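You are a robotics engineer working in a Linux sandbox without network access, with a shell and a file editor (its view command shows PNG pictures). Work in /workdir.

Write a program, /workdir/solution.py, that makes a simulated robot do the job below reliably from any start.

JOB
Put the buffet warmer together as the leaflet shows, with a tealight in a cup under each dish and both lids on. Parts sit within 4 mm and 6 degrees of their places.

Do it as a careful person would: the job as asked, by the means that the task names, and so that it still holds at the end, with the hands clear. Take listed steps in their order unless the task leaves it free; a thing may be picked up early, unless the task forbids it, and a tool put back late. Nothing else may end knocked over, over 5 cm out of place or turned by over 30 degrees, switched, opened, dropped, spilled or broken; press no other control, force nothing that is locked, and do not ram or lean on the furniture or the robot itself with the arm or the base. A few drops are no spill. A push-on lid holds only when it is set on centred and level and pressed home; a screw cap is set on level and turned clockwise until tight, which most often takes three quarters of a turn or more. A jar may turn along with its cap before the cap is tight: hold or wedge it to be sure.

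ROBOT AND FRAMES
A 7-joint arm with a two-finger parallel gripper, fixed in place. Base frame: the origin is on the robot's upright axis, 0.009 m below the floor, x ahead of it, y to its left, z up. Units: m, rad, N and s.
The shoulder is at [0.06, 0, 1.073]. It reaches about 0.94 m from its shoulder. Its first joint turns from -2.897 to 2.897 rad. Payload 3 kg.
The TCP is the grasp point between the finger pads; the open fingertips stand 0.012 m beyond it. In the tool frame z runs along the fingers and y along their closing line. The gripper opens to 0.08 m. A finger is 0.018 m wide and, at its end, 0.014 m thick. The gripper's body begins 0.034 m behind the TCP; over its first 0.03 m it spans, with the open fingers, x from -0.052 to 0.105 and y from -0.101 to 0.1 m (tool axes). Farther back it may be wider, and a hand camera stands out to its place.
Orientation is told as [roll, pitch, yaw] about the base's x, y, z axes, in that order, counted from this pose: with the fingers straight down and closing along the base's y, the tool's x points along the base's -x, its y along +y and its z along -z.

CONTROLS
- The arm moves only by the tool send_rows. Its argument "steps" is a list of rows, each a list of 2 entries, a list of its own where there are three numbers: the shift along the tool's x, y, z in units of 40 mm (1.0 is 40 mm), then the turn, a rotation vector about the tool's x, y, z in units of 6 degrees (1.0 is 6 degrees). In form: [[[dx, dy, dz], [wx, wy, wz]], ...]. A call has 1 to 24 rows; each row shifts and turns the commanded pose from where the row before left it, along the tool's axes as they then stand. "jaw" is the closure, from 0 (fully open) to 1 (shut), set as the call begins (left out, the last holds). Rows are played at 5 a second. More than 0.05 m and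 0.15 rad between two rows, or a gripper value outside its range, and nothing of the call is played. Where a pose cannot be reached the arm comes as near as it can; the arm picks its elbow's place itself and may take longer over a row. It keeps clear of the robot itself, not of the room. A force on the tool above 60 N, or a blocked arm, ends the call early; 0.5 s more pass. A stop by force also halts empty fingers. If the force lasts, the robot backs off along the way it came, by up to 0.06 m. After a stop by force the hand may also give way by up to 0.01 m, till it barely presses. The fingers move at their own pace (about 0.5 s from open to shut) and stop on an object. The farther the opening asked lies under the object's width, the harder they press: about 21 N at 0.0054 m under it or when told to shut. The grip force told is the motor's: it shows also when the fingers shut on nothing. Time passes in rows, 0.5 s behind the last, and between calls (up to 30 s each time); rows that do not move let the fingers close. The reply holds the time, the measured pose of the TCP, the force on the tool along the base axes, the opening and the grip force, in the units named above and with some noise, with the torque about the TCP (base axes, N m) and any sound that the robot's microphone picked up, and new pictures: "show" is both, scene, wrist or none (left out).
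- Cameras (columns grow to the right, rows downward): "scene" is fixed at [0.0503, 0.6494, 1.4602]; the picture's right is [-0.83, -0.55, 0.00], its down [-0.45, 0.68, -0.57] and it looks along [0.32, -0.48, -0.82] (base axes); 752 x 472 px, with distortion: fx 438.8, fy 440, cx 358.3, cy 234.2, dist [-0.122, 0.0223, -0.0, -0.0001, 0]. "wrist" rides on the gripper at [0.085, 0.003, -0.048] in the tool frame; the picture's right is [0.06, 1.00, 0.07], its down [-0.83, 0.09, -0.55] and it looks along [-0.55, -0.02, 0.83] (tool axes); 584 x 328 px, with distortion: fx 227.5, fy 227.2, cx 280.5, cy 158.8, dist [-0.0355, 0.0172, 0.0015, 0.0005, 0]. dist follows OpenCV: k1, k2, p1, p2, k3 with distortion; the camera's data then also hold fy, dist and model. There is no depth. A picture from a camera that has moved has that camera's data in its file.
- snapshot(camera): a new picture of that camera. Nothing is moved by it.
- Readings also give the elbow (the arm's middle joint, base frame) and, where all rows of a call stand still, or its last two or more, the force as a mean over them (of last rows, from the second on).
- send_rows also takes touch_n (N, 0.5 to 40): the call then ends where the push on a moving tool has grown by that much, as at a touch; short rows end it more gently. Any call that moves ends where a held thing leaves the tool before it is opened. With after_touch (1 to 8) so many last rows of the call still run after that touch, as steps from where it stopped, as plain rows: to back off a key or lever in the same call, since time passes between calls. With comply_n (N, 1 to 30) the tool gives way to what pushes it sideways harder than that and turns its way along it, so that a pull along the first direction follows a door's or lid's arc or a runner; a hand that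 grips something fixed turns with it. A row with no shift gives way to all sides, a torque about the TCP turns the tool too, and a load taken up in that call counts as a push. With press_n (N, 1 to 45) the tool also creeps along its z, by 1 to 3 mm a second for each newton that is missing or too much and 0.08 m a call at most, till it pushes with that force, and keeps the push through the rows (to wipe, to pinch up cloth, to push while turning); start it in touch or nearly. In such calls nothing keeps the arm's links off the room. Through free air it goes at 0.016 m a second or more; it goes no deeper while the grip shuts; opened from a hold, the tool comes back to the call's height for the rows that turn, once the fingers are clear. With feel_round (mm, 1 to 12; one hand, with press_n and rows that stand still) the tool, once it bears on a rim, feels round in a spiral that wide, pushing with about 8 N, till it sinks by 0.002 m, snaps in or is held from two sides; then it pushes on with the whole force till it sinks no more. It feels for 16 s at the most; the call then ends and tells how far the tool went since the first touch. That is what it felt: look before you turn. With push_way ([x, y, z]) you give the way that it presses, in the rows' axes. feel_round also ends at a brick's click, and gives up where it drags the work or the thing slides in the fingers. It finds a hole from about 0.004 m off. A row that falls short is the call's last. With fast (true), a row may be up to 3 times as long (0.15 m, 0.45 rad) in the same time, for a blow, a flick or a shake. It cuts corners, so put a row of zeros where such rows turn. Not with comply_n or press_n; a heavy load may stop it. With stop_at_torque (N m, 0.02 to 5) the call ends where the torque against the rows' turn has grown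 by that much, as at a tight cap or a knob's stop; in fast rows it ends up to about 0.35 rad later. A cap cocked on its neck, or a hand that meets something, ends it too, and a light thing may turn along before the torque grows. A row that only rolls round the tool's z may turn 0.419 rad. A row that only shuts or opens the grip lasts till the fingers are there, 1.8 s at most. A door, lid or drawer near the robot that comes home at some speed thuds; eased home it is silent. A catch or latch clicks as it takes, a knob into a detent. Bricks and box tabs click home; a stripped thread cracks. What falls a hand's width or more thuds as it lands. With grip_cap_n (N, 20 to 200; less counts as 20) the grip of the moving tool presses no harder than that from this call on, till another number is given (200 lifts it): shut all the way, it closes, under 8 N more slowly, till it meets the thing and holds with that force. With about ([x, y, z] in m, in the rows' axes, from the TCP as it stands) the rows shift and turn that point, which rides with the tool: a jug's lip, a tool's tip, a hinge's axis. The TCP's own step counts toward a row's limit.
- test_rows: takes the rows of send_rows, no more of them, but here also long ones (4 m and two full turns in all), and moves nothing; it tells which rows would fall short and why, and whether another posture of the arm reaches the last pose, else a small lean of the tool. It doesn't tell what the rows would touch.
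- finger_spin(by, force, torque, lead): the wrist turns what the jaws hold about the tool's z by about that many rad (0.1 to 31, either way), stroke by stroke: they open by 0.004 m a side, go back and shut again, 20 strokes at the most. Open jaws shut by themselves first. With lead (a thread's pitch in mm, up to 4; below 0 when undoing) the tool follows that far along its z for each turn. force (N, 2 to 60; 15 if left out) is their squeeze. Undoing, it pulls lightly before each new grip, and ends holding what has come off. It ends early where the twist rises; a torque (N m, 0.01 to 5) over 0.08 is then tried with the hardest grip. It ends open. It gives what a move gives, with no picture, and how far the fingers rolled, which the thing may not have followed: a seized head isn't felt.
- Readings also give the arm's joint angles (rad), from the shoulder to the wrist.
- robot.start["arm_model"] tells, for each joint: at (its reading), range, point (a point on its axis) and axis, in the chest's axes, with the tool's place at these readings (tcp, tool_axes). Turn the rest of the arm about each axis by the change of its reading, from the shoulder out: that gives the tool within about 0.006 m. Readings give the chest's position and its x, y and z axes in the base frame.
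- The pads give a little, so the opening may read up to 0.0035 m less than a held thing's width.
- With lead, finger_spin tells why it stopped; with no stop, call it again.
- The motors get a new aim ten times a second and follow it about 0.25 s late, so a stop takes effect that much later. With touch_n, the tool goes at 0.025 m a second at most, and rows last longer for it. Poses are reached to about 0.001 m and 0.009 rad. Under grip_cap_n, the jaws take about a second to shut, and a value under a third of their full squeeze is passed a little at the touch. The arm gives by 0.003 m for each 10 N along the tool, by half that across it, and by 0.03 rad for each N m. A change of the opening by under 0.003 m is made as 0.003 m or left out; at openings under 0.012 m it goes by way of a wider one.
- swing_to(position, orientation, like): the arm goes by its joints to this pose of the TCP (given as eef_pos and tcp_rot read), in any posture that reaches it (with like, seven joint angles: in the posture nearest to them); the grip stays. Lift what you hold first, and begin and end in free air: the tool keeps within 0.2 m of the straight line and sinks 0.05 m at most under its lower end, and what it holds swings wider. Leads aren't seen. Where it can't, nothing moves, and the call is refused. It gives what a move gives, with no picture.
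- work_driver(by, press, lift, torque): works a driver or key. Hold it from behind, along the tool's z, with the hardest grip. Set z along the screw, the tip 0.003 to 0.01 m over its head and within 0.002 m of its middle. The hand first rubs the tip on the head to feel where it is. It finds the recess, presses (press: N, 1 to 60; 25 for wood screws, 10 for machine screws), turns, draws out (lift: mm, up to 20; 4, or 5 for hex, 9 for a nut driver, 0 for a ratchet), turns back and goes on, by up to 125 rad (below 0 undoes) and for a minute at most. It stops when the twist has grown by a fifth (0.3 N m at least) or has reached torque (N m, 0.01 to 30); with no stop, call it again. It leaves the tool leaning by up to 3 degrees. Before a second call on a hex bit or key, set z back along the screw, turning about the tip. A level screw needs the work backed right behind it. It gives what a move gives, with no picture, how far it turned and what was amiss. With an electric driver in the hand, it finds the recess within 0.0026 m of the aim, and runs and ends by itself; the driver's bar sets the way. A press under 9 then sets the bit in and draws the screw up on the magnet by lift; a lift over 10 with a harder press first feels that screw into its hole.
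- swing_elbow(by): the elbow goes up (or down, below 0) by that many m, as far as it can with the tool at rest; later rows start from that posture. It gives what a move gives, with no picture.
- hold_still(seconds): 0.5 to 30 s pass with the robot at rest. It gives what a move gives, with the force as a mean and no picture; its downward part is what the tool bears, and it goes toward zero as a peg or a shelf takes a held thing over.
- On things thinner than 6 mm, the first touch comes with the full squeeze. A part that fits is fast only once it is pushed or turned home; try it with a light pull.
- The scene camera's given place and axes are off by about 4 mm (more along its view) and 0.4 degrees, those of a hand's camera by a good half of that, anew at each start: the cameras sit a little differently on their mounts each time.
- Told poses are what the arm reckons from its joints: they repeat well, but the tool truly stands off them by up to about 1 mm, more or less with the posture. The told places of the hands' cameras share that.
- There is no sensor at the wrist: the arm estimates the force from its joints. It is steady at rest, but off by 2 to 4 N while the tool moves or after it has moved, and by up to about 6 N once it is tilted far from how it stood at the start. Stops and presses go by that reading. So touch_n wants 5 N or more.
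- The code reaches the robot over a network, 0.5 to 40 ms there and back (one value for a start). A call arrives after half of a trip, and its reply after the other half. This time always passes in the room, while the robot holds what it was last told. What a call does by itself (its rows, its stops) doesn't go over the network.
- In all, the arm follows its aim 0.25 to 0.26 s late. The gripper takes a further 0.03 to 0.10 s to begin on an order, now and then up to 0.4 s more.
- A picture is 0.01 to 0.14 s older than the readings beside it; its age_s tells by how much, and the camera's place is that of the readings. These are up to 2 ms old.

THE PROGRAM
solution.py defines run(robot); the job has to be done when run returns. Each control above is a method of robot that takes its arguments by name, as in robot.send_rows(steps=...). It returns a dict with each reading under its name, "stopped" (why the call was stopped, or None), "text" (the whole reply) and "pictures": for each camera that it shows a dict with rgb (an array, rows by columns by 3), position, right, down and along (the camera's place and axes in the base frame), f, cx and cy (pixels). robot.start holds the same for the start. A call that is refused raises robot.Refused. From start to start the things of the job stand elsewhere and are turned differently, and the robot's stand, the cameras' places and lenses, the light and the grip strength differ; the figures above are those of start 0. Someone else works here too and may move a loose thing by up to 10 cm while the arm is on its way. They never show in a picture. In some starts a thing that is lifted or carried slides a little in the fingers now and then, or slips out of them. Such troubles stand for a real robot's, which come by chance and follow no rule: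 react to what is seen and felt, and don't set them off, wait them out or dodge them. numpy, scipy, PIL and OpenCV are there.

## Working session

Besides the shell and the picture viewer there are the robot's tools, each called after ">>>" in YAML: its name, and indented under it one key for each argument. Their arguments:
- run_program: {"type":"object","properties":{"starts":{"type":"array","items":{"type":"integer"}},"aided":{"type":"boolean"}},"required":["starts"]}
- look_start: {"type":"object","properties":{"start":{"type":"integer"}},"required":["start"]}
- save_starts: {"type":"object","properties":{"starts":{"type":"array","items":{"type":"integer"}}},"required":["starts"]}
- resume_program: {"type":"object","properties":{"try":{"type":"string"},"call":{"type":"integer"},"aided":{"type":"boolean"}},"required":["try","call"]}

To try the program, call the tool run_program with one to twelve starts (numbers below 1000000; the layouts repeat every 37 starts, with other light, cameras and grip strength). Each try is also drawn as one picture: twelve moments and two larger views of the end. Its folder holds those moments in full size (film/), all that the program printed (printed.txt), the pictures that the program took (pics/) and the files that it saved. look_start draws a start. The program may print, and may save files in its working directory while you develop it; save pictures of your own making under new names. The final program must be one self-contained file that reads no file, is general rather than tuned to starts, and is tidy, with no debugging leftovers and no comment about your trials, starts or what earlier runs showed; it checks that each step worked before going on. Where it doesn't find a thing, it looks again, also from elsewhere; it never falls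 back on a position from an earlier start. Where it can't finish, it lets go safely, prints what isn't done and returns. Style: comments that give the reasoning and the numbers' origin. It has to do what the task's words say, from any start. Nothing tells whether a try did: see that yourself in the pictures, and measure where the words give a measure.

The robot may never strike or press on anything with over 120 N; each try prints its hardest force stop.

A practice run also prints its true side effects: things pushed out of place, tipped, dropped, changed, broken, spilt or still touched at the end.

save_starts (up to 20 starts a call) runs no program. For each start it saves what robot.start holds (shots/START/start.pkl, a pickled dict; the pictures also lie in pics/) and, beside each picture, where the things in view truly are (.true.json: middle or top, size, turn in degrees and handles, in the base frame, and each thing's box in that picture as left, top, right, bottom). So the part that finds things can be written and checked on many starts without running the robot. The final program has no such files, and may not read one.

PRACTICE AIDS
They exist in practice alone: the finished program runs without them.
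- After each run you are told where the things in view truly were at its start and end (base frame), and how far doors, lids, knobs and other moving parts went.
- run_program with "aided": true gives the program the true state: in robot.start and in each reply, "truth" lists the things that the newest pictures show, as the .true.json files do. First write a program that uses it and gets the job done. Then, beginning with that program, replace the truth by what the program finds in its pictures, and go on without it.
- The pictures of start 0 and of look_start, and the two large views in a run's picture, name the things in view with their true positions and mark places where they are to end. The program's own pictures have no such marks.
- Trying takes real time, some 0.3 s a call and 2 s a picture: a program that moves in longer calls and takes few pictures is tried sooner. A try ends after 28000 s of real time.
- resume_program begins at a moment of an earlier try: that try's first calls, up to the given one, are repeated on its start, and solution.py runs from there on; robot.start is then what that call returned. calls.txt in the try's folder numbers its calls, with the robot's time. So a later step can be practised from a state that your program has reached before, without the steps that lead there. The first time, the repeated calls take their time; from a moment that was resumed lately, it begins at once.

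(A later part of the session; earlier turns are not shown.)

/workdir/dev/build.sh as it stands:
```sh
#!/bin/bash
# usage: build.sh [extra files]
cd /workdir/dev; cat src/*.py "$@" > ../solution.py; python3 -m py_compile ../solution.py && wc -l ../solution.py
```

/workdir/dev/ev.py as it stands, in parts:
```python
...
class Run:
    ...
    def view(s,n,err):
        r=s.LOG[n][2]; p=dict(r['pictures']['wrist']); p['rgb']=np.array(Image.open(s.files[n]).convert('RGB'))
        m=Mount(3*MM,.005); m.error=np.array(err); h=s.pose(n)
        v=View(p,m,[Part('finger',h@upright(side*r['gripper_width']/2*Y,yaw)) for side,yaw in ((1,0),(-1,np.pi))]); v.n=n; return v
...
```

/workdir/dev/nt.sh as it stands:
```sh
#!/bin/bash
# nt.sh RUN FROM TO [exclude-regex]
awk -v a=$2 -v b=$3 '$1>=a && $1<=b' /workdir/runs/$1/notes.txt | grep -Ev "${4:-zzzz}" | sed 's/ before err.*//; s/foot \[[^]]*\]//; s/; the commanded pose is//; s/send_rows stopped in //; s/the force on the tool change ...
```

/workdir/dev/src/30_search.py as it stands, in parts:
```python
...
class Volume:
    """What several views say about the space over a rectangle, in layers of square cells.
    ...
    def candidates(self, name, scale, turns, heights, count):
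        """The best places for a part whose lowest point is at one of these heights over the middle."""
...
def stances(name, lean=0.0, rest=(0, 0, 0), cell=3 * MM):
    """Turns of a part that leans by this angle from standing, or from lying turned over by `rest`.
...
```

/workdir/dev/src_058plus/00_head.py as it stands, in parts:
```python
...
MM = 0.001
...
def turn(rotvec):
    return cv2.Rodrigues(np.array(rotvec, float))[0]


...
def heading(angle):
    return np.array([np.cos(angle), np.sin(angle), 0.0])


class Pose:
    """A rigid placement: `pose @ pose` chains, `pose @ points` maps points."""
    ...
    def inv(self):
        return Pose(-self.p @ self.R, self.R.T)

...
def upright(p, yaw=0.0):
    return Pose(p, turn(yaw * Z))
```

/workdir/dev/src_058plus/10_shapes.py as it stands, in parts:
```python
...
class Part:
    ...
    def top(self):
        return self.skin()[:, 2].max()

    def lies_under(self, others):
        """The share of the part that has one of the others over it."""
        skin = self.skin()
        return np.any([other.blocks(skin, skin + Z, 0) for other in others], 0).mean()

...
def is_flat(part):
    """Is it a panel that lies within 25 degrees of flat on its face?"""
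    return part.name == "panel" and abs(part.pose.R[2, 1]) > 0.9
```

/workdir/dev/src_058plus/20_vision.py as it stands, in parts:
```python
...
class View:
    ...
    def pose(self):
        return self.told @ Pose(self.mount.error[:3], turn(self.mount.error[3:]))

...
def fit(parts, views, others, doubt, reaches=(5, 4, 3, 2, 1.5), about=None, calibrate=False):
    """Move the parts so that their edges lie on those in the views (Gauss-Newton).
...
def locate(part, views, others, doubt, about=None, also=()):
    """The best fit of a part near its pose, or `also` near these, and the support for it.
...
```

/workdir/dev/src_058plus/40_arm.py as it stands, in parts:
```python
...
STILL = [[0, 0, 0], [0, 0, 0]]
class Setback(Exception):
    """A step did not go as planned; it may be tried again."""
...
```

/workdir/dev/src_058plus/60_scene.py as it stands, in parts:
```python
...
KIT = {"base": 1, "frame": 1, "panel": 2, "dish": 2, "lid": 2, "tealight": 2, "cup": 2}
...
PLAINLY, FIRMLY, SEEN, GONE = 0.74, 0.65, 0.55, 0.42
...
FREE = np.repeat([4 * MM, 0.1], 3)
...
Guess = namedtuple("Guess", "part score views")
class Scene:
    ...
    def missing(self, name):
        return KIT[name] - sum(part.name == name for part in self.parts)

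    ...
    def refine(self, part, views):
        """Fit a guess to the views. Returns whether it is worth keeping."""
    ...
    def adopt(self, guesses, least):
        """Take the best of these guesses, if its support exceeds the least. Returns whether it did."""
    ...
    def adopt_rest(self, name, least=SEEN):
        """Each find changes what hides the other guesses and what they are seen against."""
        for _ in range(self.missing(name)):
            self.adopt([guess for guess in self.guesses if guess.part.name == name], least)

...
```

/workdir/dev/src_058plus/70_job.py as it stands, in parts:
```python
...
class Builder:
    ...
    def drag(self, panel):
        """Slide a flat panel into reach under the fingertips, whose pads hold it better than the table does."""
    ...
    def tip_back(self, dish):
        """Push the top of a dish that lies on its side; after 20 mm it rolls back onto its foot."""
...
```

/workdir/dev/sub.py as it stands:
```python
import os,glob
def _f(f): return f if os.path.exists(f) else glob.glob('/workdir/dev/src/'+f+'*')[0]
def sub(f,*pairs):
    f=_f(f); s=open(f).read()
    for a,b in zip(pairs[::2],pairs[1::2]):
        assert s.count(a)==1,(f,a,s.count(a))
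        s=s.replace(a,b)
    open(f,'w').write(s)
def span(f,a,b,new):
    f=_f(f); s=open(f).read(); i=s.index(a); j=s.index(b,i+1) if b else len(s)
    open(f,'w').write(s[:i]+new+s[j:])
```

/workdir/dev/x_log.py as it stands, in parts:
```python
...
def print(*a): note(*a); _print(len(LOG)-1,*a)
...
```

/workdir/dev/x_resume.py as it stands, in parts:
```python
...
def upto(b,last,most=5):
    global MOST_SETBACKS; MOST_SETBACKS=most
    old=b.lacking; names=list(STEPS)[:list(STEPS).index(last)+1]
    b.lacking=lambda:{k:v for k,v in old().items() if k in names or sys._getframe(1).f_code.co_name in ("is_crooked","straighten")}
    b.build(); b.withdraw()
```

View /workdir/view/ev.png

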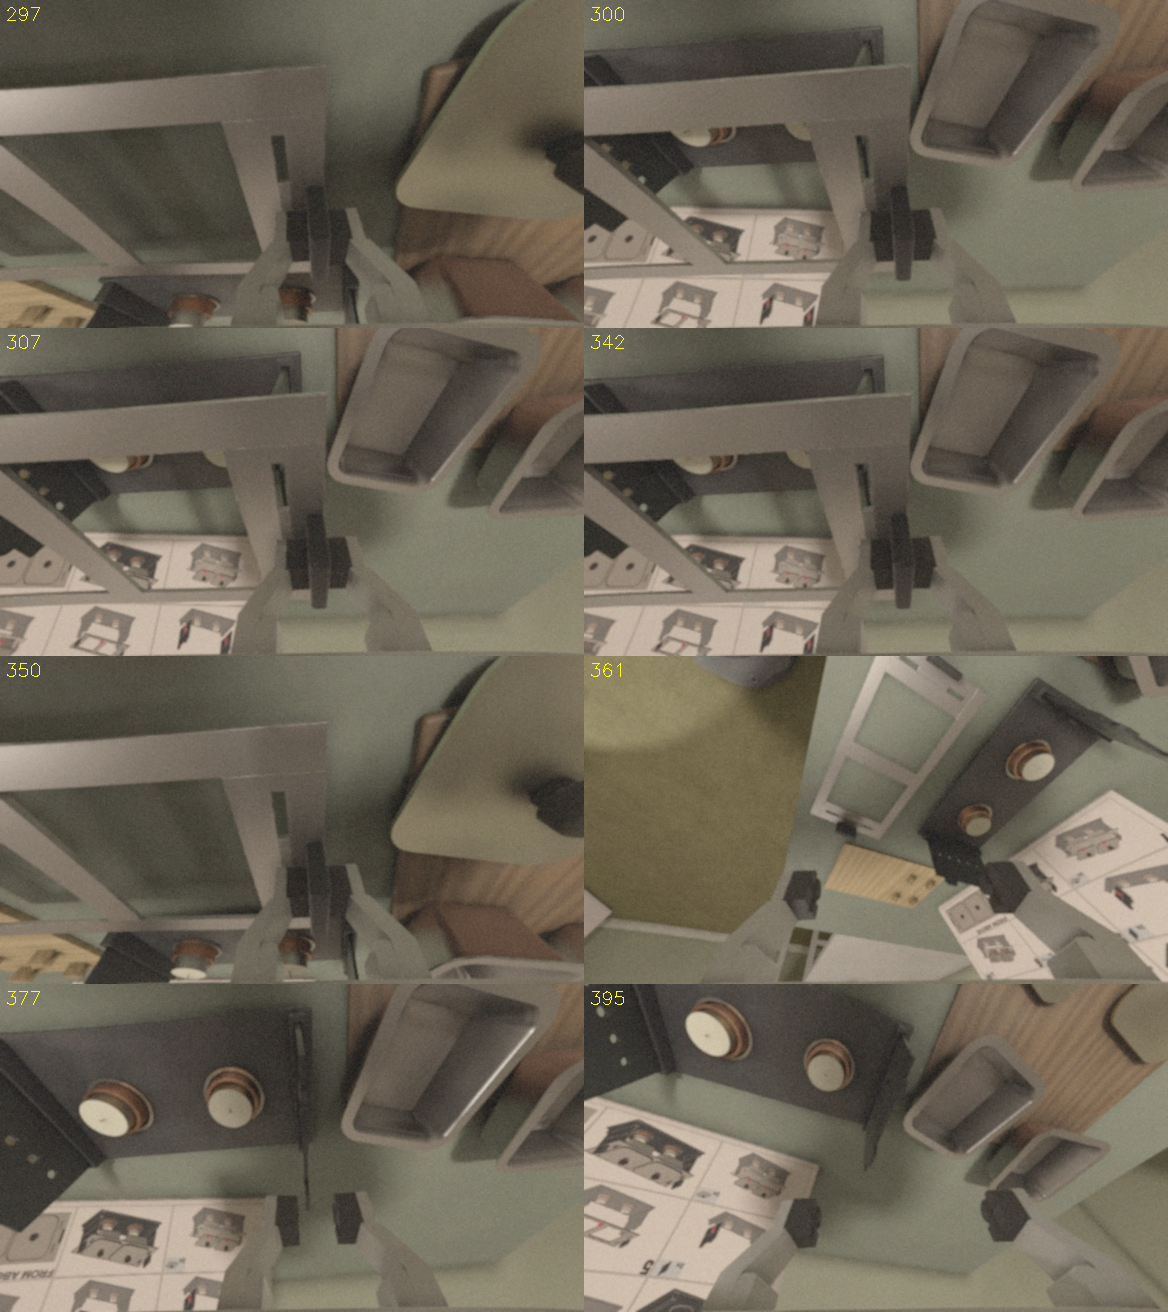

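```bash
cd /workdir/dev; python3 - <<'E'
from ev import *
for r in ('060_start35','060_start36'):
    R=Run(r); print([(n,int(os.path.basename(f)[:3])) for n,f in R.files.items() if 230<n<310])
E
./nt.sh 060_start35 250 300 | grep -E "frame|down|push|touch"; for r in 35 36; do awk 'NR>255&&NR<345{printf "%s:%.1f ",$1,$2-p} {p=$2}' ../runs/058_start$r/calls.txt; echo; echo; done; awk 'NR>255&&NR<300{printf "%s:%.1f ",$1,$2-p} {p=$2}' ../runs/060_start35/calls.txt
```

```text
[(239, 276), (241, 278), (244, 282), (246, 284), (250, 288), (269, 308), (271, 310), (274, 313), (276, 315), (280, 320), (290, 330), (293, 333), (296, 337), (302, 343), (304, 345), (307, 348), (309, 350)]
[(232, 270), (238, 276), (241, 279), (251, 290), (253, 292), (256, 295), (258, 297), (262, 302), (272, 312), (275, 315), (286, 327), (294, 335), (301, 343), (303, 345), (306, 348), (308, 350)]
276 track frame 2 0.91 [-0.0,-0.0,-0.0] err [0.4,0.7,0.8] tilt 0.2/0
276 PICK frame cost 0.01 [132.1,0.0,17.8] lean [0. 0. 0.] q [0.9  0.61 0.   2.17 0.   0.36 0.32] ('base',0)
280 track frame 1 0.87 [-0.3,0.2,-0.2] err [0.2,0.9,0.6] tilt 0.2/0
290   in hand frame [-0.5,0.4,0.5] [-0.2 -0.   0.1]  0.0078 err [0.9,0.4,0.8] tilt 0.6/0
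293   in hand frame [0.3,-0.4,0.1] [-0.1  0.1  0.1]  0.0078 err [0.3,0.3,1.1] tilt 0.2/0
295   down True [0.4,0.1,0.3] [-1.1,0.2,0.4]
296   in hand frame [0.3,0.4,-0.4] [-0.1 -0.2 -0. ]  0.0078 err [0.1,0.9,0.9] tilt 0.1/0
296   down True [-0.1,0.2,0.4] [-0.9,0.2,0.1]
256:1.9 257:1.7 258:0.9 259:2.2 260:2.1 261:0.9 262:1.6 263:1.1 264:1.7 265:0.9 266:1.8 267:0.9 268:0.9 269:2.1 270:0.9 271:0.9 272:0.9 273:1.8 274:0.9 275:1.8 276:0.9 277:0.9 278:2.1 279:0.9 280:1.6 281:0.9 282:1.8 283:0.9 284:0.9 285:2.0 286:0.9 287:1.6 288:0.9 289:1.8 290:0.9 291:0.9 292:2.1 293:0.9 294:0.9 295:0.9 296:1.0 297:1.6 298:0.9 299:1.7 300:1.0 301:0.9 302:1.7 303:0.9 304:1.5 305:1.0 306:1.7 307:2.1 308:4.9 309:0.9 310:1.6 311:0.9 312:1.0 313:2.7 314:1.5 315:1.7 316:3.2 317:1.5 318:2.5 319:1.0 320:3.3 321:0.9 322:3.4 323:0.9 324:3.0 325:0.9 326:3.2 327:3.2 328:0.9 329:3.2 330:0.9 331:2.4 332:1.6 333:1.1 334:0.9 335:1.7 336:0.9 337:0.9 338:0.9 339:0.9 340:1.0 341:3.7 342:1.9 343:0.9 344:1.0 

256:0.9 257:1.2 258:1.0 259:1.6 260:0.9 261:0.9 262:1.0 263:0.9 264:0.9 265:3.6 266:1.7 267:0.9 268:1.0 269:0.9 270:0.9 271:0.9 272:1.6 273:1.7 274:0.9 275:1.0 276:1.5 277:0.9 278:1.0 279:3.1 280:1.0 281:1.5 282:2.0 283:0.9 284:3.2 285:0.9 286:2.1 287:1.5 288:4.6 289:0.9 290:1.6 291:0.9 292:0.9 293:0.9 294:1.0 295:0.9 296:2.7 297:2.0 298:1.7 299:0.9 300:1.8 301:2.3 302:1.0 303:1.6 304:1.0 305:1.8 306:0.9 307:1.8 308:0.9 309:1.0 310:1.6 311:0.9 312:1.7 313:0.9 314:1.8 315:0.9 316:0.9 317:1.7 318:1.7 319:0.9 320:1.7 321:1.1 322:0.9 323:1.6 324:0.9 325:1.0 326:0.9 327:1.8 328:1.0 329:1.7 330:0.9 331:0.9 332:1.7 333:1.0 334:1.6 335:1.0 336:1.7 337:0.9 338:0.9 339:1.7 340:1.0 341:1.0 342:0.9 343:0.9 344:1.0 

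256:1.0 257:3.7 258:1.9 259:0.9 260:1.0 261:0.9 262:0.9 263:1.5 264:1.8 265:0.9 266:0.9 267:1.5 268:1.0 269:0.9 270:3.2 271:0.9 272:1.7 273:1.9 274:1.0 275:3.1 276:1.0 277:2.1 278:1.5 279:4.5 280:0.9 281:1.6 282:0.9 283:0.9 284:0.9 285:1.0 286:0.9 287:2.5 288:2.0 289:1.7 290:0.9 291:2.1 292:2.2 293:0.9 294:1.7 295:2.7 296:0.9 297:2.0 298:1.7 299:0.9 
```

```bash
cd /workdir/dev; cat > h_probe.py <<'E'


def run(robot):
    np.set_printoptions(suppress=True,linewidth=200,precision=1)
    for k in range(3):
        r = robot.send_rows(steps=[[[0,0,0.03*(k>0)],[0,0,0]]]*3+[STILL],show='both',touch_n=6)
        T=r['truth']; B=[t for t in T if t['name']=='warmer base'][0]; b=upright([*B['centre'][:2],B['foot_top_z'][0]],np.radians(B['yaw']))
        sc=[t['size'][0]/.28 for t in T if t['name']=='top frame'][0]
        print(r['eef_pos'],r['contact_force'],r['stopped'],122*sc,B['yaw'])
        for t in T:
            if t['name'] in('top frame','side panel'): print('  ',t['name'],(b.inv()@t['centre'])*1e3,t['yaw'],t['tilt'],(np.array(t['foot_top_z'])-b.p[2])*1e3)
E
./build.sh h_probe.py
```

```text
2185 ../solution.py
```

>>> resume_program:
  try: "058_start35"
  call: 263
  aided: true

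```text
start 35: the program ran to its end; ended at 494 s after 3 calls; force stops 0; side effects: warmer frame is still touched; picture: runs/061_start35/film.png
truly, at the start (base frame, m): warmer base middle [0.594, 0.459, 0.743], turned -52.0 degrees; top frame middle [0.473, 0.32, 0.745], turned -57.0 degrees; side panel middle [0.738, 0.239, 0.791], turned 149.0 degrees; burner cup middle [0.638, 0.195, 0.746], turned 136.0 degrees; tealight middle [0.725, 0.171, 0.75], turned -115.0 degrees; small steel dish middle [0.396, 0.76, 0.763], turned -50.0 degrees; small steel lid middle [0.233, 0.634, 0.755], turned -65.0 degrees; side panel middle [0.8, 0.253, 0.791], turned 112.0 degrees; burner cup middle [0.688, 0.123, 0.746], turned 73.0 degrees; tealight middle [0.833, 0.111, 0.742], turned 51.0 degrees; small steel dish middle [0.45, 0.614, 0.763], turned -68.0 degrees; small steel lid middle [0.321, 0.51, 0.755], turned -160.0 degrees; slotted board middle [0.724, 0.193, 0.742], turned -52.0 degrees
truly, at the end (base frame, m): warmer base middle [0.594, 0.459, 0.743], turned -52.0 degrees; top frame middle [0.594, 0.46, 0.86], turned -52.0 degrees; side panel middle [0.667, 0.366, 0.792], turned -142.0 degrees; burner cup middle [0.56, 0.503, 0.747], turned 175.0 degrees; tealight middle [0.628, 0.414, 0.755], turned -144.0 degrees; small steel dish middle [0.396, 0.76, 0.763], turned -50.0 degrees; small steel lid middle [0.233, 0.634, 0.755], turned -65.0 degrees; side panel middle [0.523, 0.552, 0.792], turned -142.0 degrees; burner cup middle [0.628, 0.414, 0.747], turned 84.0 degrees; tealight middle [0.56, 0.504, 0.755], turned 129.0 degrees; small steel dish middle [0.45, 0.614, 0.763], turned -68.0 degrees; small steel lid middle [0.321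, 0.51, 0.755], turned -160.0 degrees; serving board middle [0.341, 0.625, 0.734], turned -49.0 degrees; buffet warmer leaflet middle [0.877, 0.49, 0.863], turned -58.0 degrees; slotted board middle [0.724, 0.193, 0.742], turned -52.0 degrees
[0.513, 0.5641, 0.8679] [-1.1, 0.6, -0.3] None 118.51428571428572 -52.0
   top frame [ -0.8   0.6 133. ] -52.0 0 [118. 148.]
   side panel [118.2   0.3  62. ] -142.0 0 [  9. 115.]
   side panel [-117.     1.3   62. ] -142.0 2 [  9. 115.]
[0.5126, 0.5633, 0.8647] [-1.9, 0.9, 0.0] None 118.51428571428572 -52.0
   top frame [  0.   0. 130.] -52.0 0 [115. 144.]
   side panel [118.2   0.3  62. ] -142.0 0 [  9. 115.]
   side panel [-117.     1.3   62. ] -142.0 2 [  9. 115.]
[0.5126, 0.5639, 0.8649] [-2.5, 0.9, 0.2] stopped in row 4: the force on the tool changed by as much as was asked; the commanded pose now lies on the row's line, as far along as the tool got 118.51428571428572 -52.0
   top frame [ -0.8   0.6 130. ] -52.0 0 [115. 145.]
   side panel [118.2   0.3  62. ] -142.0 0 [  9. 115.]
   side panel [-117.     1.3   62. ] -142.0 2 [  9. 115.]
```

>>> resume_program:
  try: "058_start36"
  call: 304
  aided: true

```text
start 36: the program ran to its end; ended at 545 s after 3 calls; force stops 0; side effects: warmer frame is still touched; picture: runs/062_start36/film.png
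truly, at the start (base frame, m): warmer base middle [0.799, 0.148, 0.762], turned -78.0 degrees; top frame middle [0.616, 0.15, 0.763], turned -83.0 degrees; side panel middle [0.774, -0.147, 0.808], turned 101.0 degrees; burner cup middle [0.761, -0.274, 0.757], turned 42.0 degrees; tealight middle [0.718, -0.058, 0.765], turned -6.0 degrees; small steel dish middle [0.588, 0.52, 0.781], turned -150.0 degrees; small steel lid middle [0.763, 0.52, 0.773], turned -116.0 degrees; side panel middle [0.807, -0.142, 0.808], turned 95.0 degrees; burner cup middle [0.606, -0.094, 0.764], turned 153.0 degrees; tealight middle [0.7, -0.185, 0.768], turned 158.0 degrees; small steel dish middle [0.578, 0.368, 0.781], turned 88.0 degrees; small steel lid middle [0.73, 0.392, 0.773], turned 98.0 degrees
truly, at the end (base frame, m): warmer base middle [0.799, 0.148, 0.762], turned -78.0 degrees; top frame middle [0.798, 0.147, 0.875], turned -78.0 degrees; side panel middle [0.775, 0.261, 0.809], turned -168.0 degrees; burner cup middle [0.81, 0.095, 0.765], turned 111.0 degrees; tealight middle [0.81, 0.095, 0.773], turned -107.0 degrees; small steel dish middle [0.588, 0.52, 0.781], turned -150.0 degrees; small steel lid middle [0.763, 0.52, 0.773], turned -116.0 degrees; side panel middle [0.823, 0.035, 0.809], turned -168.0 degrees; burner cup middle [0.788, 0.2, 0.765], turned 165.0 degrees; tealight middle [0.787, 0.2, 0.773], turned -180.0 degrees; small steel dish middle [0.578, 0.368, 0.781], turned 88.0 degrees; small steel lid middle [0.73, 0.392, 0.773], turned 98.0 degrees; slotted board middle [0.713, -0.151, 0.761], turned -85.0 degrees; buffet warmer leaflet middle [1.062, 0.145, 0.882], turned -67.0 degrees
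[0.8246, 0.02, 0.8826] [0.4, 2.0, -0.6] None 115.46428571428571 -78.0
   top frame [  2.   -0.4 129. ] -78.0 0 [115. 144.]
   side panel [-115.5    0.    60. ] -168.0 0 [  9. 112.]
   side panel [115.5  -0.   60. ] -168.0 0 [  9. 112.]
[0.8246, 0.0201, 0.879] [0.4, 0.8, 0.4] None 115.46428571428571 -78.0
   top frame [  2.   -0.4 126. ] -78.0 0 [112. 140.]
   side panel [-115.5    0.    60. ] -168.0 0 [  9. 112.]
   side panel [115.5  -0.   60. ] -168.0 0 [  9. 112.]
[0.825, 0.0208, 0.8789] [-0.6, -0.2, 5.1] None 115.46428571428571 -78.0
   top frame [  0.8  -1.2 126. ] -78.0 0 [112. 140.]
   side panel [-115.5    0.    60. ] -168.0 0 [  9. 112.]
   side panel [115.5  -0.   60. ] -168.0 0 [  9. 112.]
```

```bash
cd /workdir/dev; cat > e.py <<'E'
from sub import sub
sub('30','''def best_match(''','''def slanted_candidates(name, scale, views, middle, count):
    """The best poses of a part that leans too steeply to show in level layers; 0.2 rad apart, others do."""
    found, cell = [], 4 * MM
    for lean in np.arange(0.65, 1.9, 0.2):
        for way in np.arange(0, 2 * np.pi, 0.2 / np.sin(lean)):
            slant = Pose(middle, turn(lean * heading(way)))
            facing = [view for view in views if (slant.inv() @ view.pose.p)[2] > 0]
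            if facing:
                found += Volume(facing, slant, (0.16, 0.16), cell).candidates(
                    name, scale, slant.R @ stances(name, cell=cell), np.arange(-0.13, 0.09, cell), 3)
    return sorted(found, key=lambda entry: -entry[0])[:count]


def best_match(''')
sub('60','''        for name in KIT:
            self.adopt_rest(name)

    def take_stock''','''        for name in KIT:
            self.adopt_rest(name)
        if self.missing("dish"):
            self.search_tumbled("dish", views, spot)

    def take_stock''','''    def find_fixtures(''','''    def search_tumbled(self, name, views, spot):
        """The slowest search: for a part that has landed any way round on another one, and hides that."""
        found = []
        for score, part in slanted_candidates(name, self.scale, views, spot + 0.09 * Z, 40):
            fit([part], views, self.parts, 2 * FREE, (9, 7, 5, 4, 3, 2))
            part.pose, _ = locate(part, views, self.parts, 2 * FREE)
            if self.refine(part, views):
                # Most views see it edge-on, which costs it about 0.15 of its score.
                found.append(Guess(part, score + 0.15, views))
        if self.adopt(found, FIRMLY):
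            for other in KIT:
                self.adopt_rest(other)

    def find_fixtures(''')
sub('70','''            raise Setback(f"no {name} is in sight")
''','''            raise Setback(f"no {name} is in sight")
        loose = [part for part in loose if not part.lies_under([other for other in loose if other.top() > part.top()])]
''','''        if name == "dish" and part.pose.tilt > 1:
            self.tip_back(part)
            raise Setback("the dish lay on its side")
        plan = self.plan([part])
        if not plan:
            if is_flat(part):
                self.drag(part)
''','''        plan = None if name == "dish" and part.pose.tilt > 1 else self.plan([part])
        if not plan:
            if is_flat(part):
                self.drag(part)
            if name == "dish" and part.pose.tilt > 0.5:
                self.tip_back(part)
''')
E
python3 e.py; python3 mkresume.py 060_start2001 333; cat > h_dd.py <<'E'
def hook(b):
    b.spot=np.array([.33,.65,.9]); d=min([p for p in b.scene.loose if p.name=='dish'],key=lambda p:p.pose.p[0]); d.pose=Pose(b.spot,d.pose.R)
    upto(b,'lid',8)
E
./build.sh x_log.py x_resume.py h_dd.py; sed -n '310,317p' ../runs/058_start2001/calls.txt
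```

```text
2308 ../solution.py
310 555.2 s send_rows
311 556.9 s send_rows
312 557.8 s send_rows
313 561.3 s send_rows
314 563.6 s send_rows
315 564.6 s send_rows
316 566.1 s send_rows
317 567.0 s send_rows
```

>>> resume_program:
  try: "058_start2001"
  call: 363
  aided: true

```text
start 2001: the program ran to its end; ended at 1352 s after 278 calls; force stops 0; side effects: none; picture: runs/063_start2001/film.png
truly, at the start (base frame, m): warmer base middle [0.526, 0.47, 0.754], turned -67.0 degrees; top frame middle [0.399, 0.34, 0.756], turned -57.0 degrees; side panel middle [0.678, 0.23, 0.803], turned 152.0 degrees; burner cup middle [0.516, 0.196, 0.757], turned -142.0 degrees; tealight middle [0.575, 0.224, 0.761], turned 144.0 degrees; small steel dish middle [0.233, 0.768, 0.774], turned 52.0 degrees; small steel lid middle [0.125, 0.668, 0.766], turned -169.0 degrees; side panel middle [0.706, 0.269, 0.803], turned 129.0 degrees; burner cup middle [0.641, 0.059, 0.749], turned -51.0 degrees; tealight middle [0.765, 0.16, 0.753], turned -16.0 degrees; small steel dish middle [0.35, 0.685, 0.774], turned 140.0 degrees; small steel lid middle [0.236, 0.583, 0.766], turned 144.0 degrees; serving board middle [0.236, 0.676, 0.745], turned -42.0 degrees
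truly, at the end (base frame, m): warmer base middle [0.526, 0.47, 0.754], turned -67.0 degrees; top frame middle [0.525, 0.47, 0.863], turned -67.0 degrees; side panel middle [0.573, 0.358, 0.804], turned -157.0 degrees; small steel dish middle [0.502, 0.522, 0.829], turned 113.0 degrees; small steel lid middle [0.502, 0.522, 0.864], turned 113.0 degrees; side panel middle [0.478, 0.582, 0.804], turned -157.0 degrees; small steel dish middle [0.547, 0.418, 0.829], turned 113.0 degrees; small steel lid middle [0.547, 0.417, 0.864], turned 113.0 degrees; serving board middle [0.236, 0.676, 0.745], turned -42.0 degrees; buffet warmer leaflet middle [0.8, 0.58, 0.874], turned -56.0 degrees
49 Setback: the dish could not be gripped where it was.
105 Setback: the part slipped out of the fingers.
278 c -0,-1,z17 1,-0,z17|t -0,-1,z25 1,-0,z25|p -0,-0,z63 -0,-0,z63|f -0,-1,z122|d -0,-2,z88 -1,-1,z88|l -0,-2,z123 0,-1,z123
```

```bash
cd /workdir/dev; ./nt.sh 063_start2001 0 135 | cut -c1-190; tail -1 ../runs/063_start2001/notes.txt
```

```text
  0   seat cup [0.6,0.8,0.1] tilt 0.0 yaw -61.9
  0   seat cup [1.7,0.7,-0.0] tilt 0.0 yaw -60.7
  0   seat tealight [0.6,-0.7,0.2] tilt 0.0 yaw 11.8
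  0   seat tealight [-0.5,1.1,0.1] tilt 0.0 yaw 73.4
  0   seat panel [1.2,-0.4,0.3] tilt 0.4 yaw -0.1
  0   seat panel [-0.5,0.1,-0.2] tilt 0.5 yaw 0.3
  0   seat frame [0.6,1.2,0.5] tilt 0.2 yaw -0.1
  4    swing_to  [0.4335,0.4954,1.0757] [-0.1,-2.4,-0.2] 0.0799
  4 STOCK
 12 track tealight 4 0.92 [2.7,0.0,0.0] err [1.0,-0.7,-1.1] tilt 0.0/0
 12 track dish 4 0.28 [0.0,0.0,0.0] err [7.9,1.2,96.5] tilt 0.5/66
 12 track dish 4 0.36 [0.0,0.0,0.0] err [7.3,9.9,-0.6] tilt 0.4/0
 40 stock: missing [] [('dish','err [1.0,-1.3,-1.0] tilt 65.7/66'),('dish','err [0.1,-1.7,-0.5] tilt 0.5/0')] 273s
 45 track dish 2 0.67 [0.1,0.2,0.1] err [1.5,-1.1,-1.6] tilt 65.2/66
 49 Setback: the dish could not be gripped where it was.
 51 STOCK
 59 track lid 4 0.41 [0.0,0.0,0.0] err [3.3,-0.6,-0.6] tilt 0.3/0
 59 track dish 4 0.31 [0.0,0.0,0.0] err [-21.5,-28.1,52.4] tilt 65.2/0
 59 track dish 4 0.87 [2.1,2.2,-0.5] err [0.5,-1.6,-1.3] tilt 0.3/0
 84 stock: missing [] [('dish','err [0.4,-0.9,-0.7] tilt 31.7/32'),('lid','err [0.3,-1.5,-1.0] tilt 0.9/0')] 109s
 89 track dish 2 0.84 [-0.0,0.0,-0.0] err [0.1,-0.9,-1.1] tilt 31.8/32
 89 PICK dish cost 0.95 [0.0,56.2,54.0] lean [0. 5. 0.] q [ 1.25  0.58  0.    1.99 -0.98  0.27  1.59] ('frame',0)
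 93    swing_to  [0.2391,0.6245,1.0013] [-1.6,-1.2,-0.4] 0.0274
 95 track dish 1 0.91 [0.8,0.4,0.1] err [1.0,-0.6,-1.0] tilt 31.8/32
102   held 0.0127 36.8 [ 1.419  0.583 -0.173  2.025 -0.82   0.199  1.506]
104   in hand dish [-0.3,0.9,0.5] [ 2.5  0.2 -0. ]  0.0127 err [0.5,-0.7,-0.0] tilt 31.6/32
105    row 4: the held thing left the tool  [0.2395,0.6243,0.935] [-2.0,-2.3,-0.7] 0.0
105 Setback: the part slipped out of the fingers.
107 STOCK
119 track dish 4 0.50 [0.0,0.0,0.0] err [-21.8,-21.6,-1.6] tilt 0.6/0
119 track dish 4 0.26 [0.0,0.0,0.0] err [21.3,-74.3,108.1] tilt 31.5/42
278 c -0,-1,z17 1,-0,z17|t -0,-1,z25 1,-0,z25|p -0,-0,z63 -0,-0,z63|f -0,-1,z122|d -0,-2,z88 -1,-1,z88|l -0,-2,z123 0,-1,z123
```

View /workdir/runs/063_start2001/film.png

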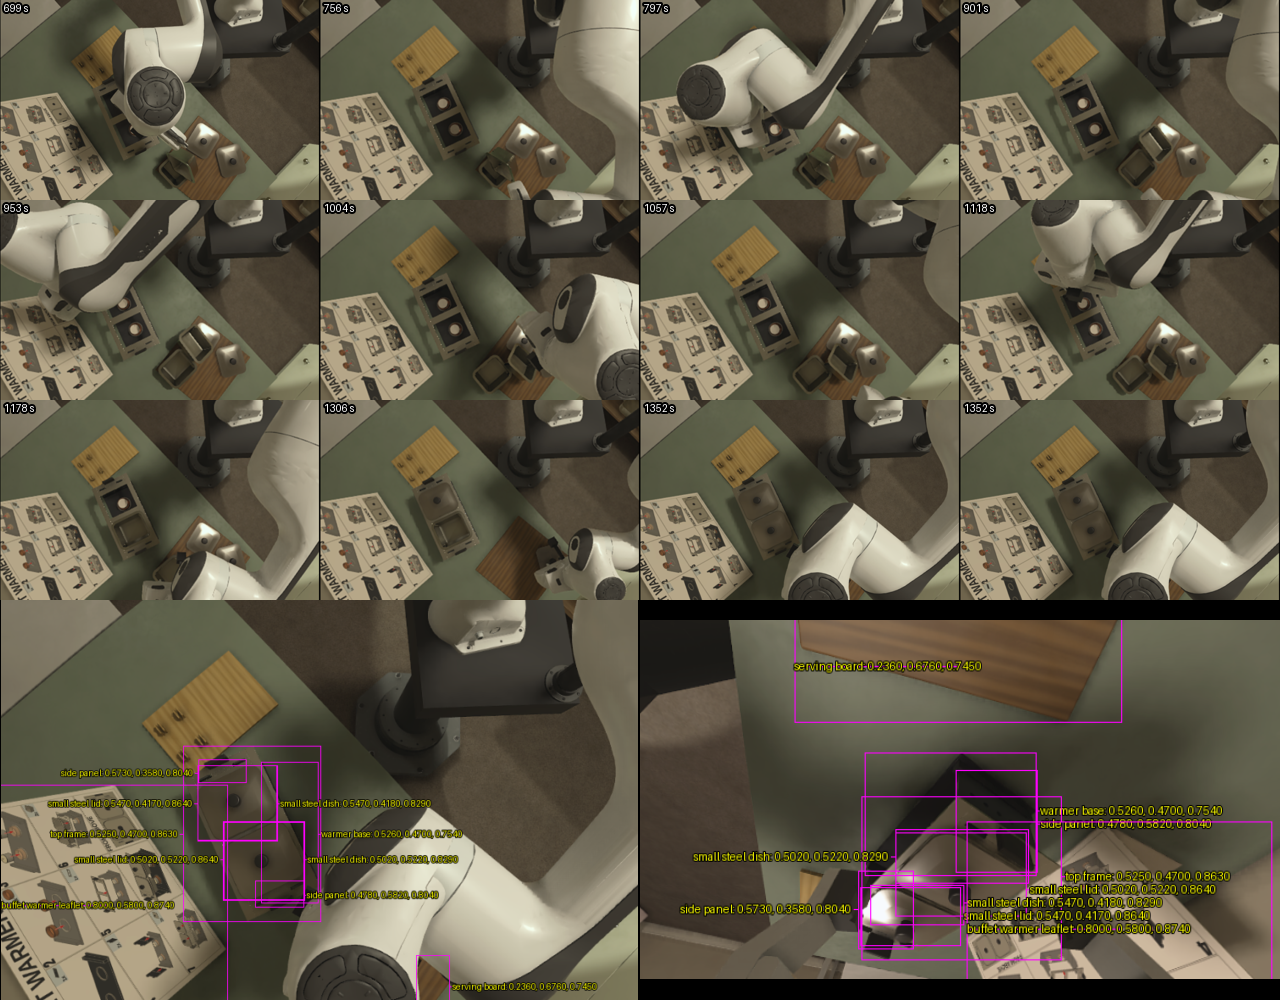

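```bash
cd /workdir/dev; ./build.sh x_log.py
```

```text
2279 ../solution.py
```

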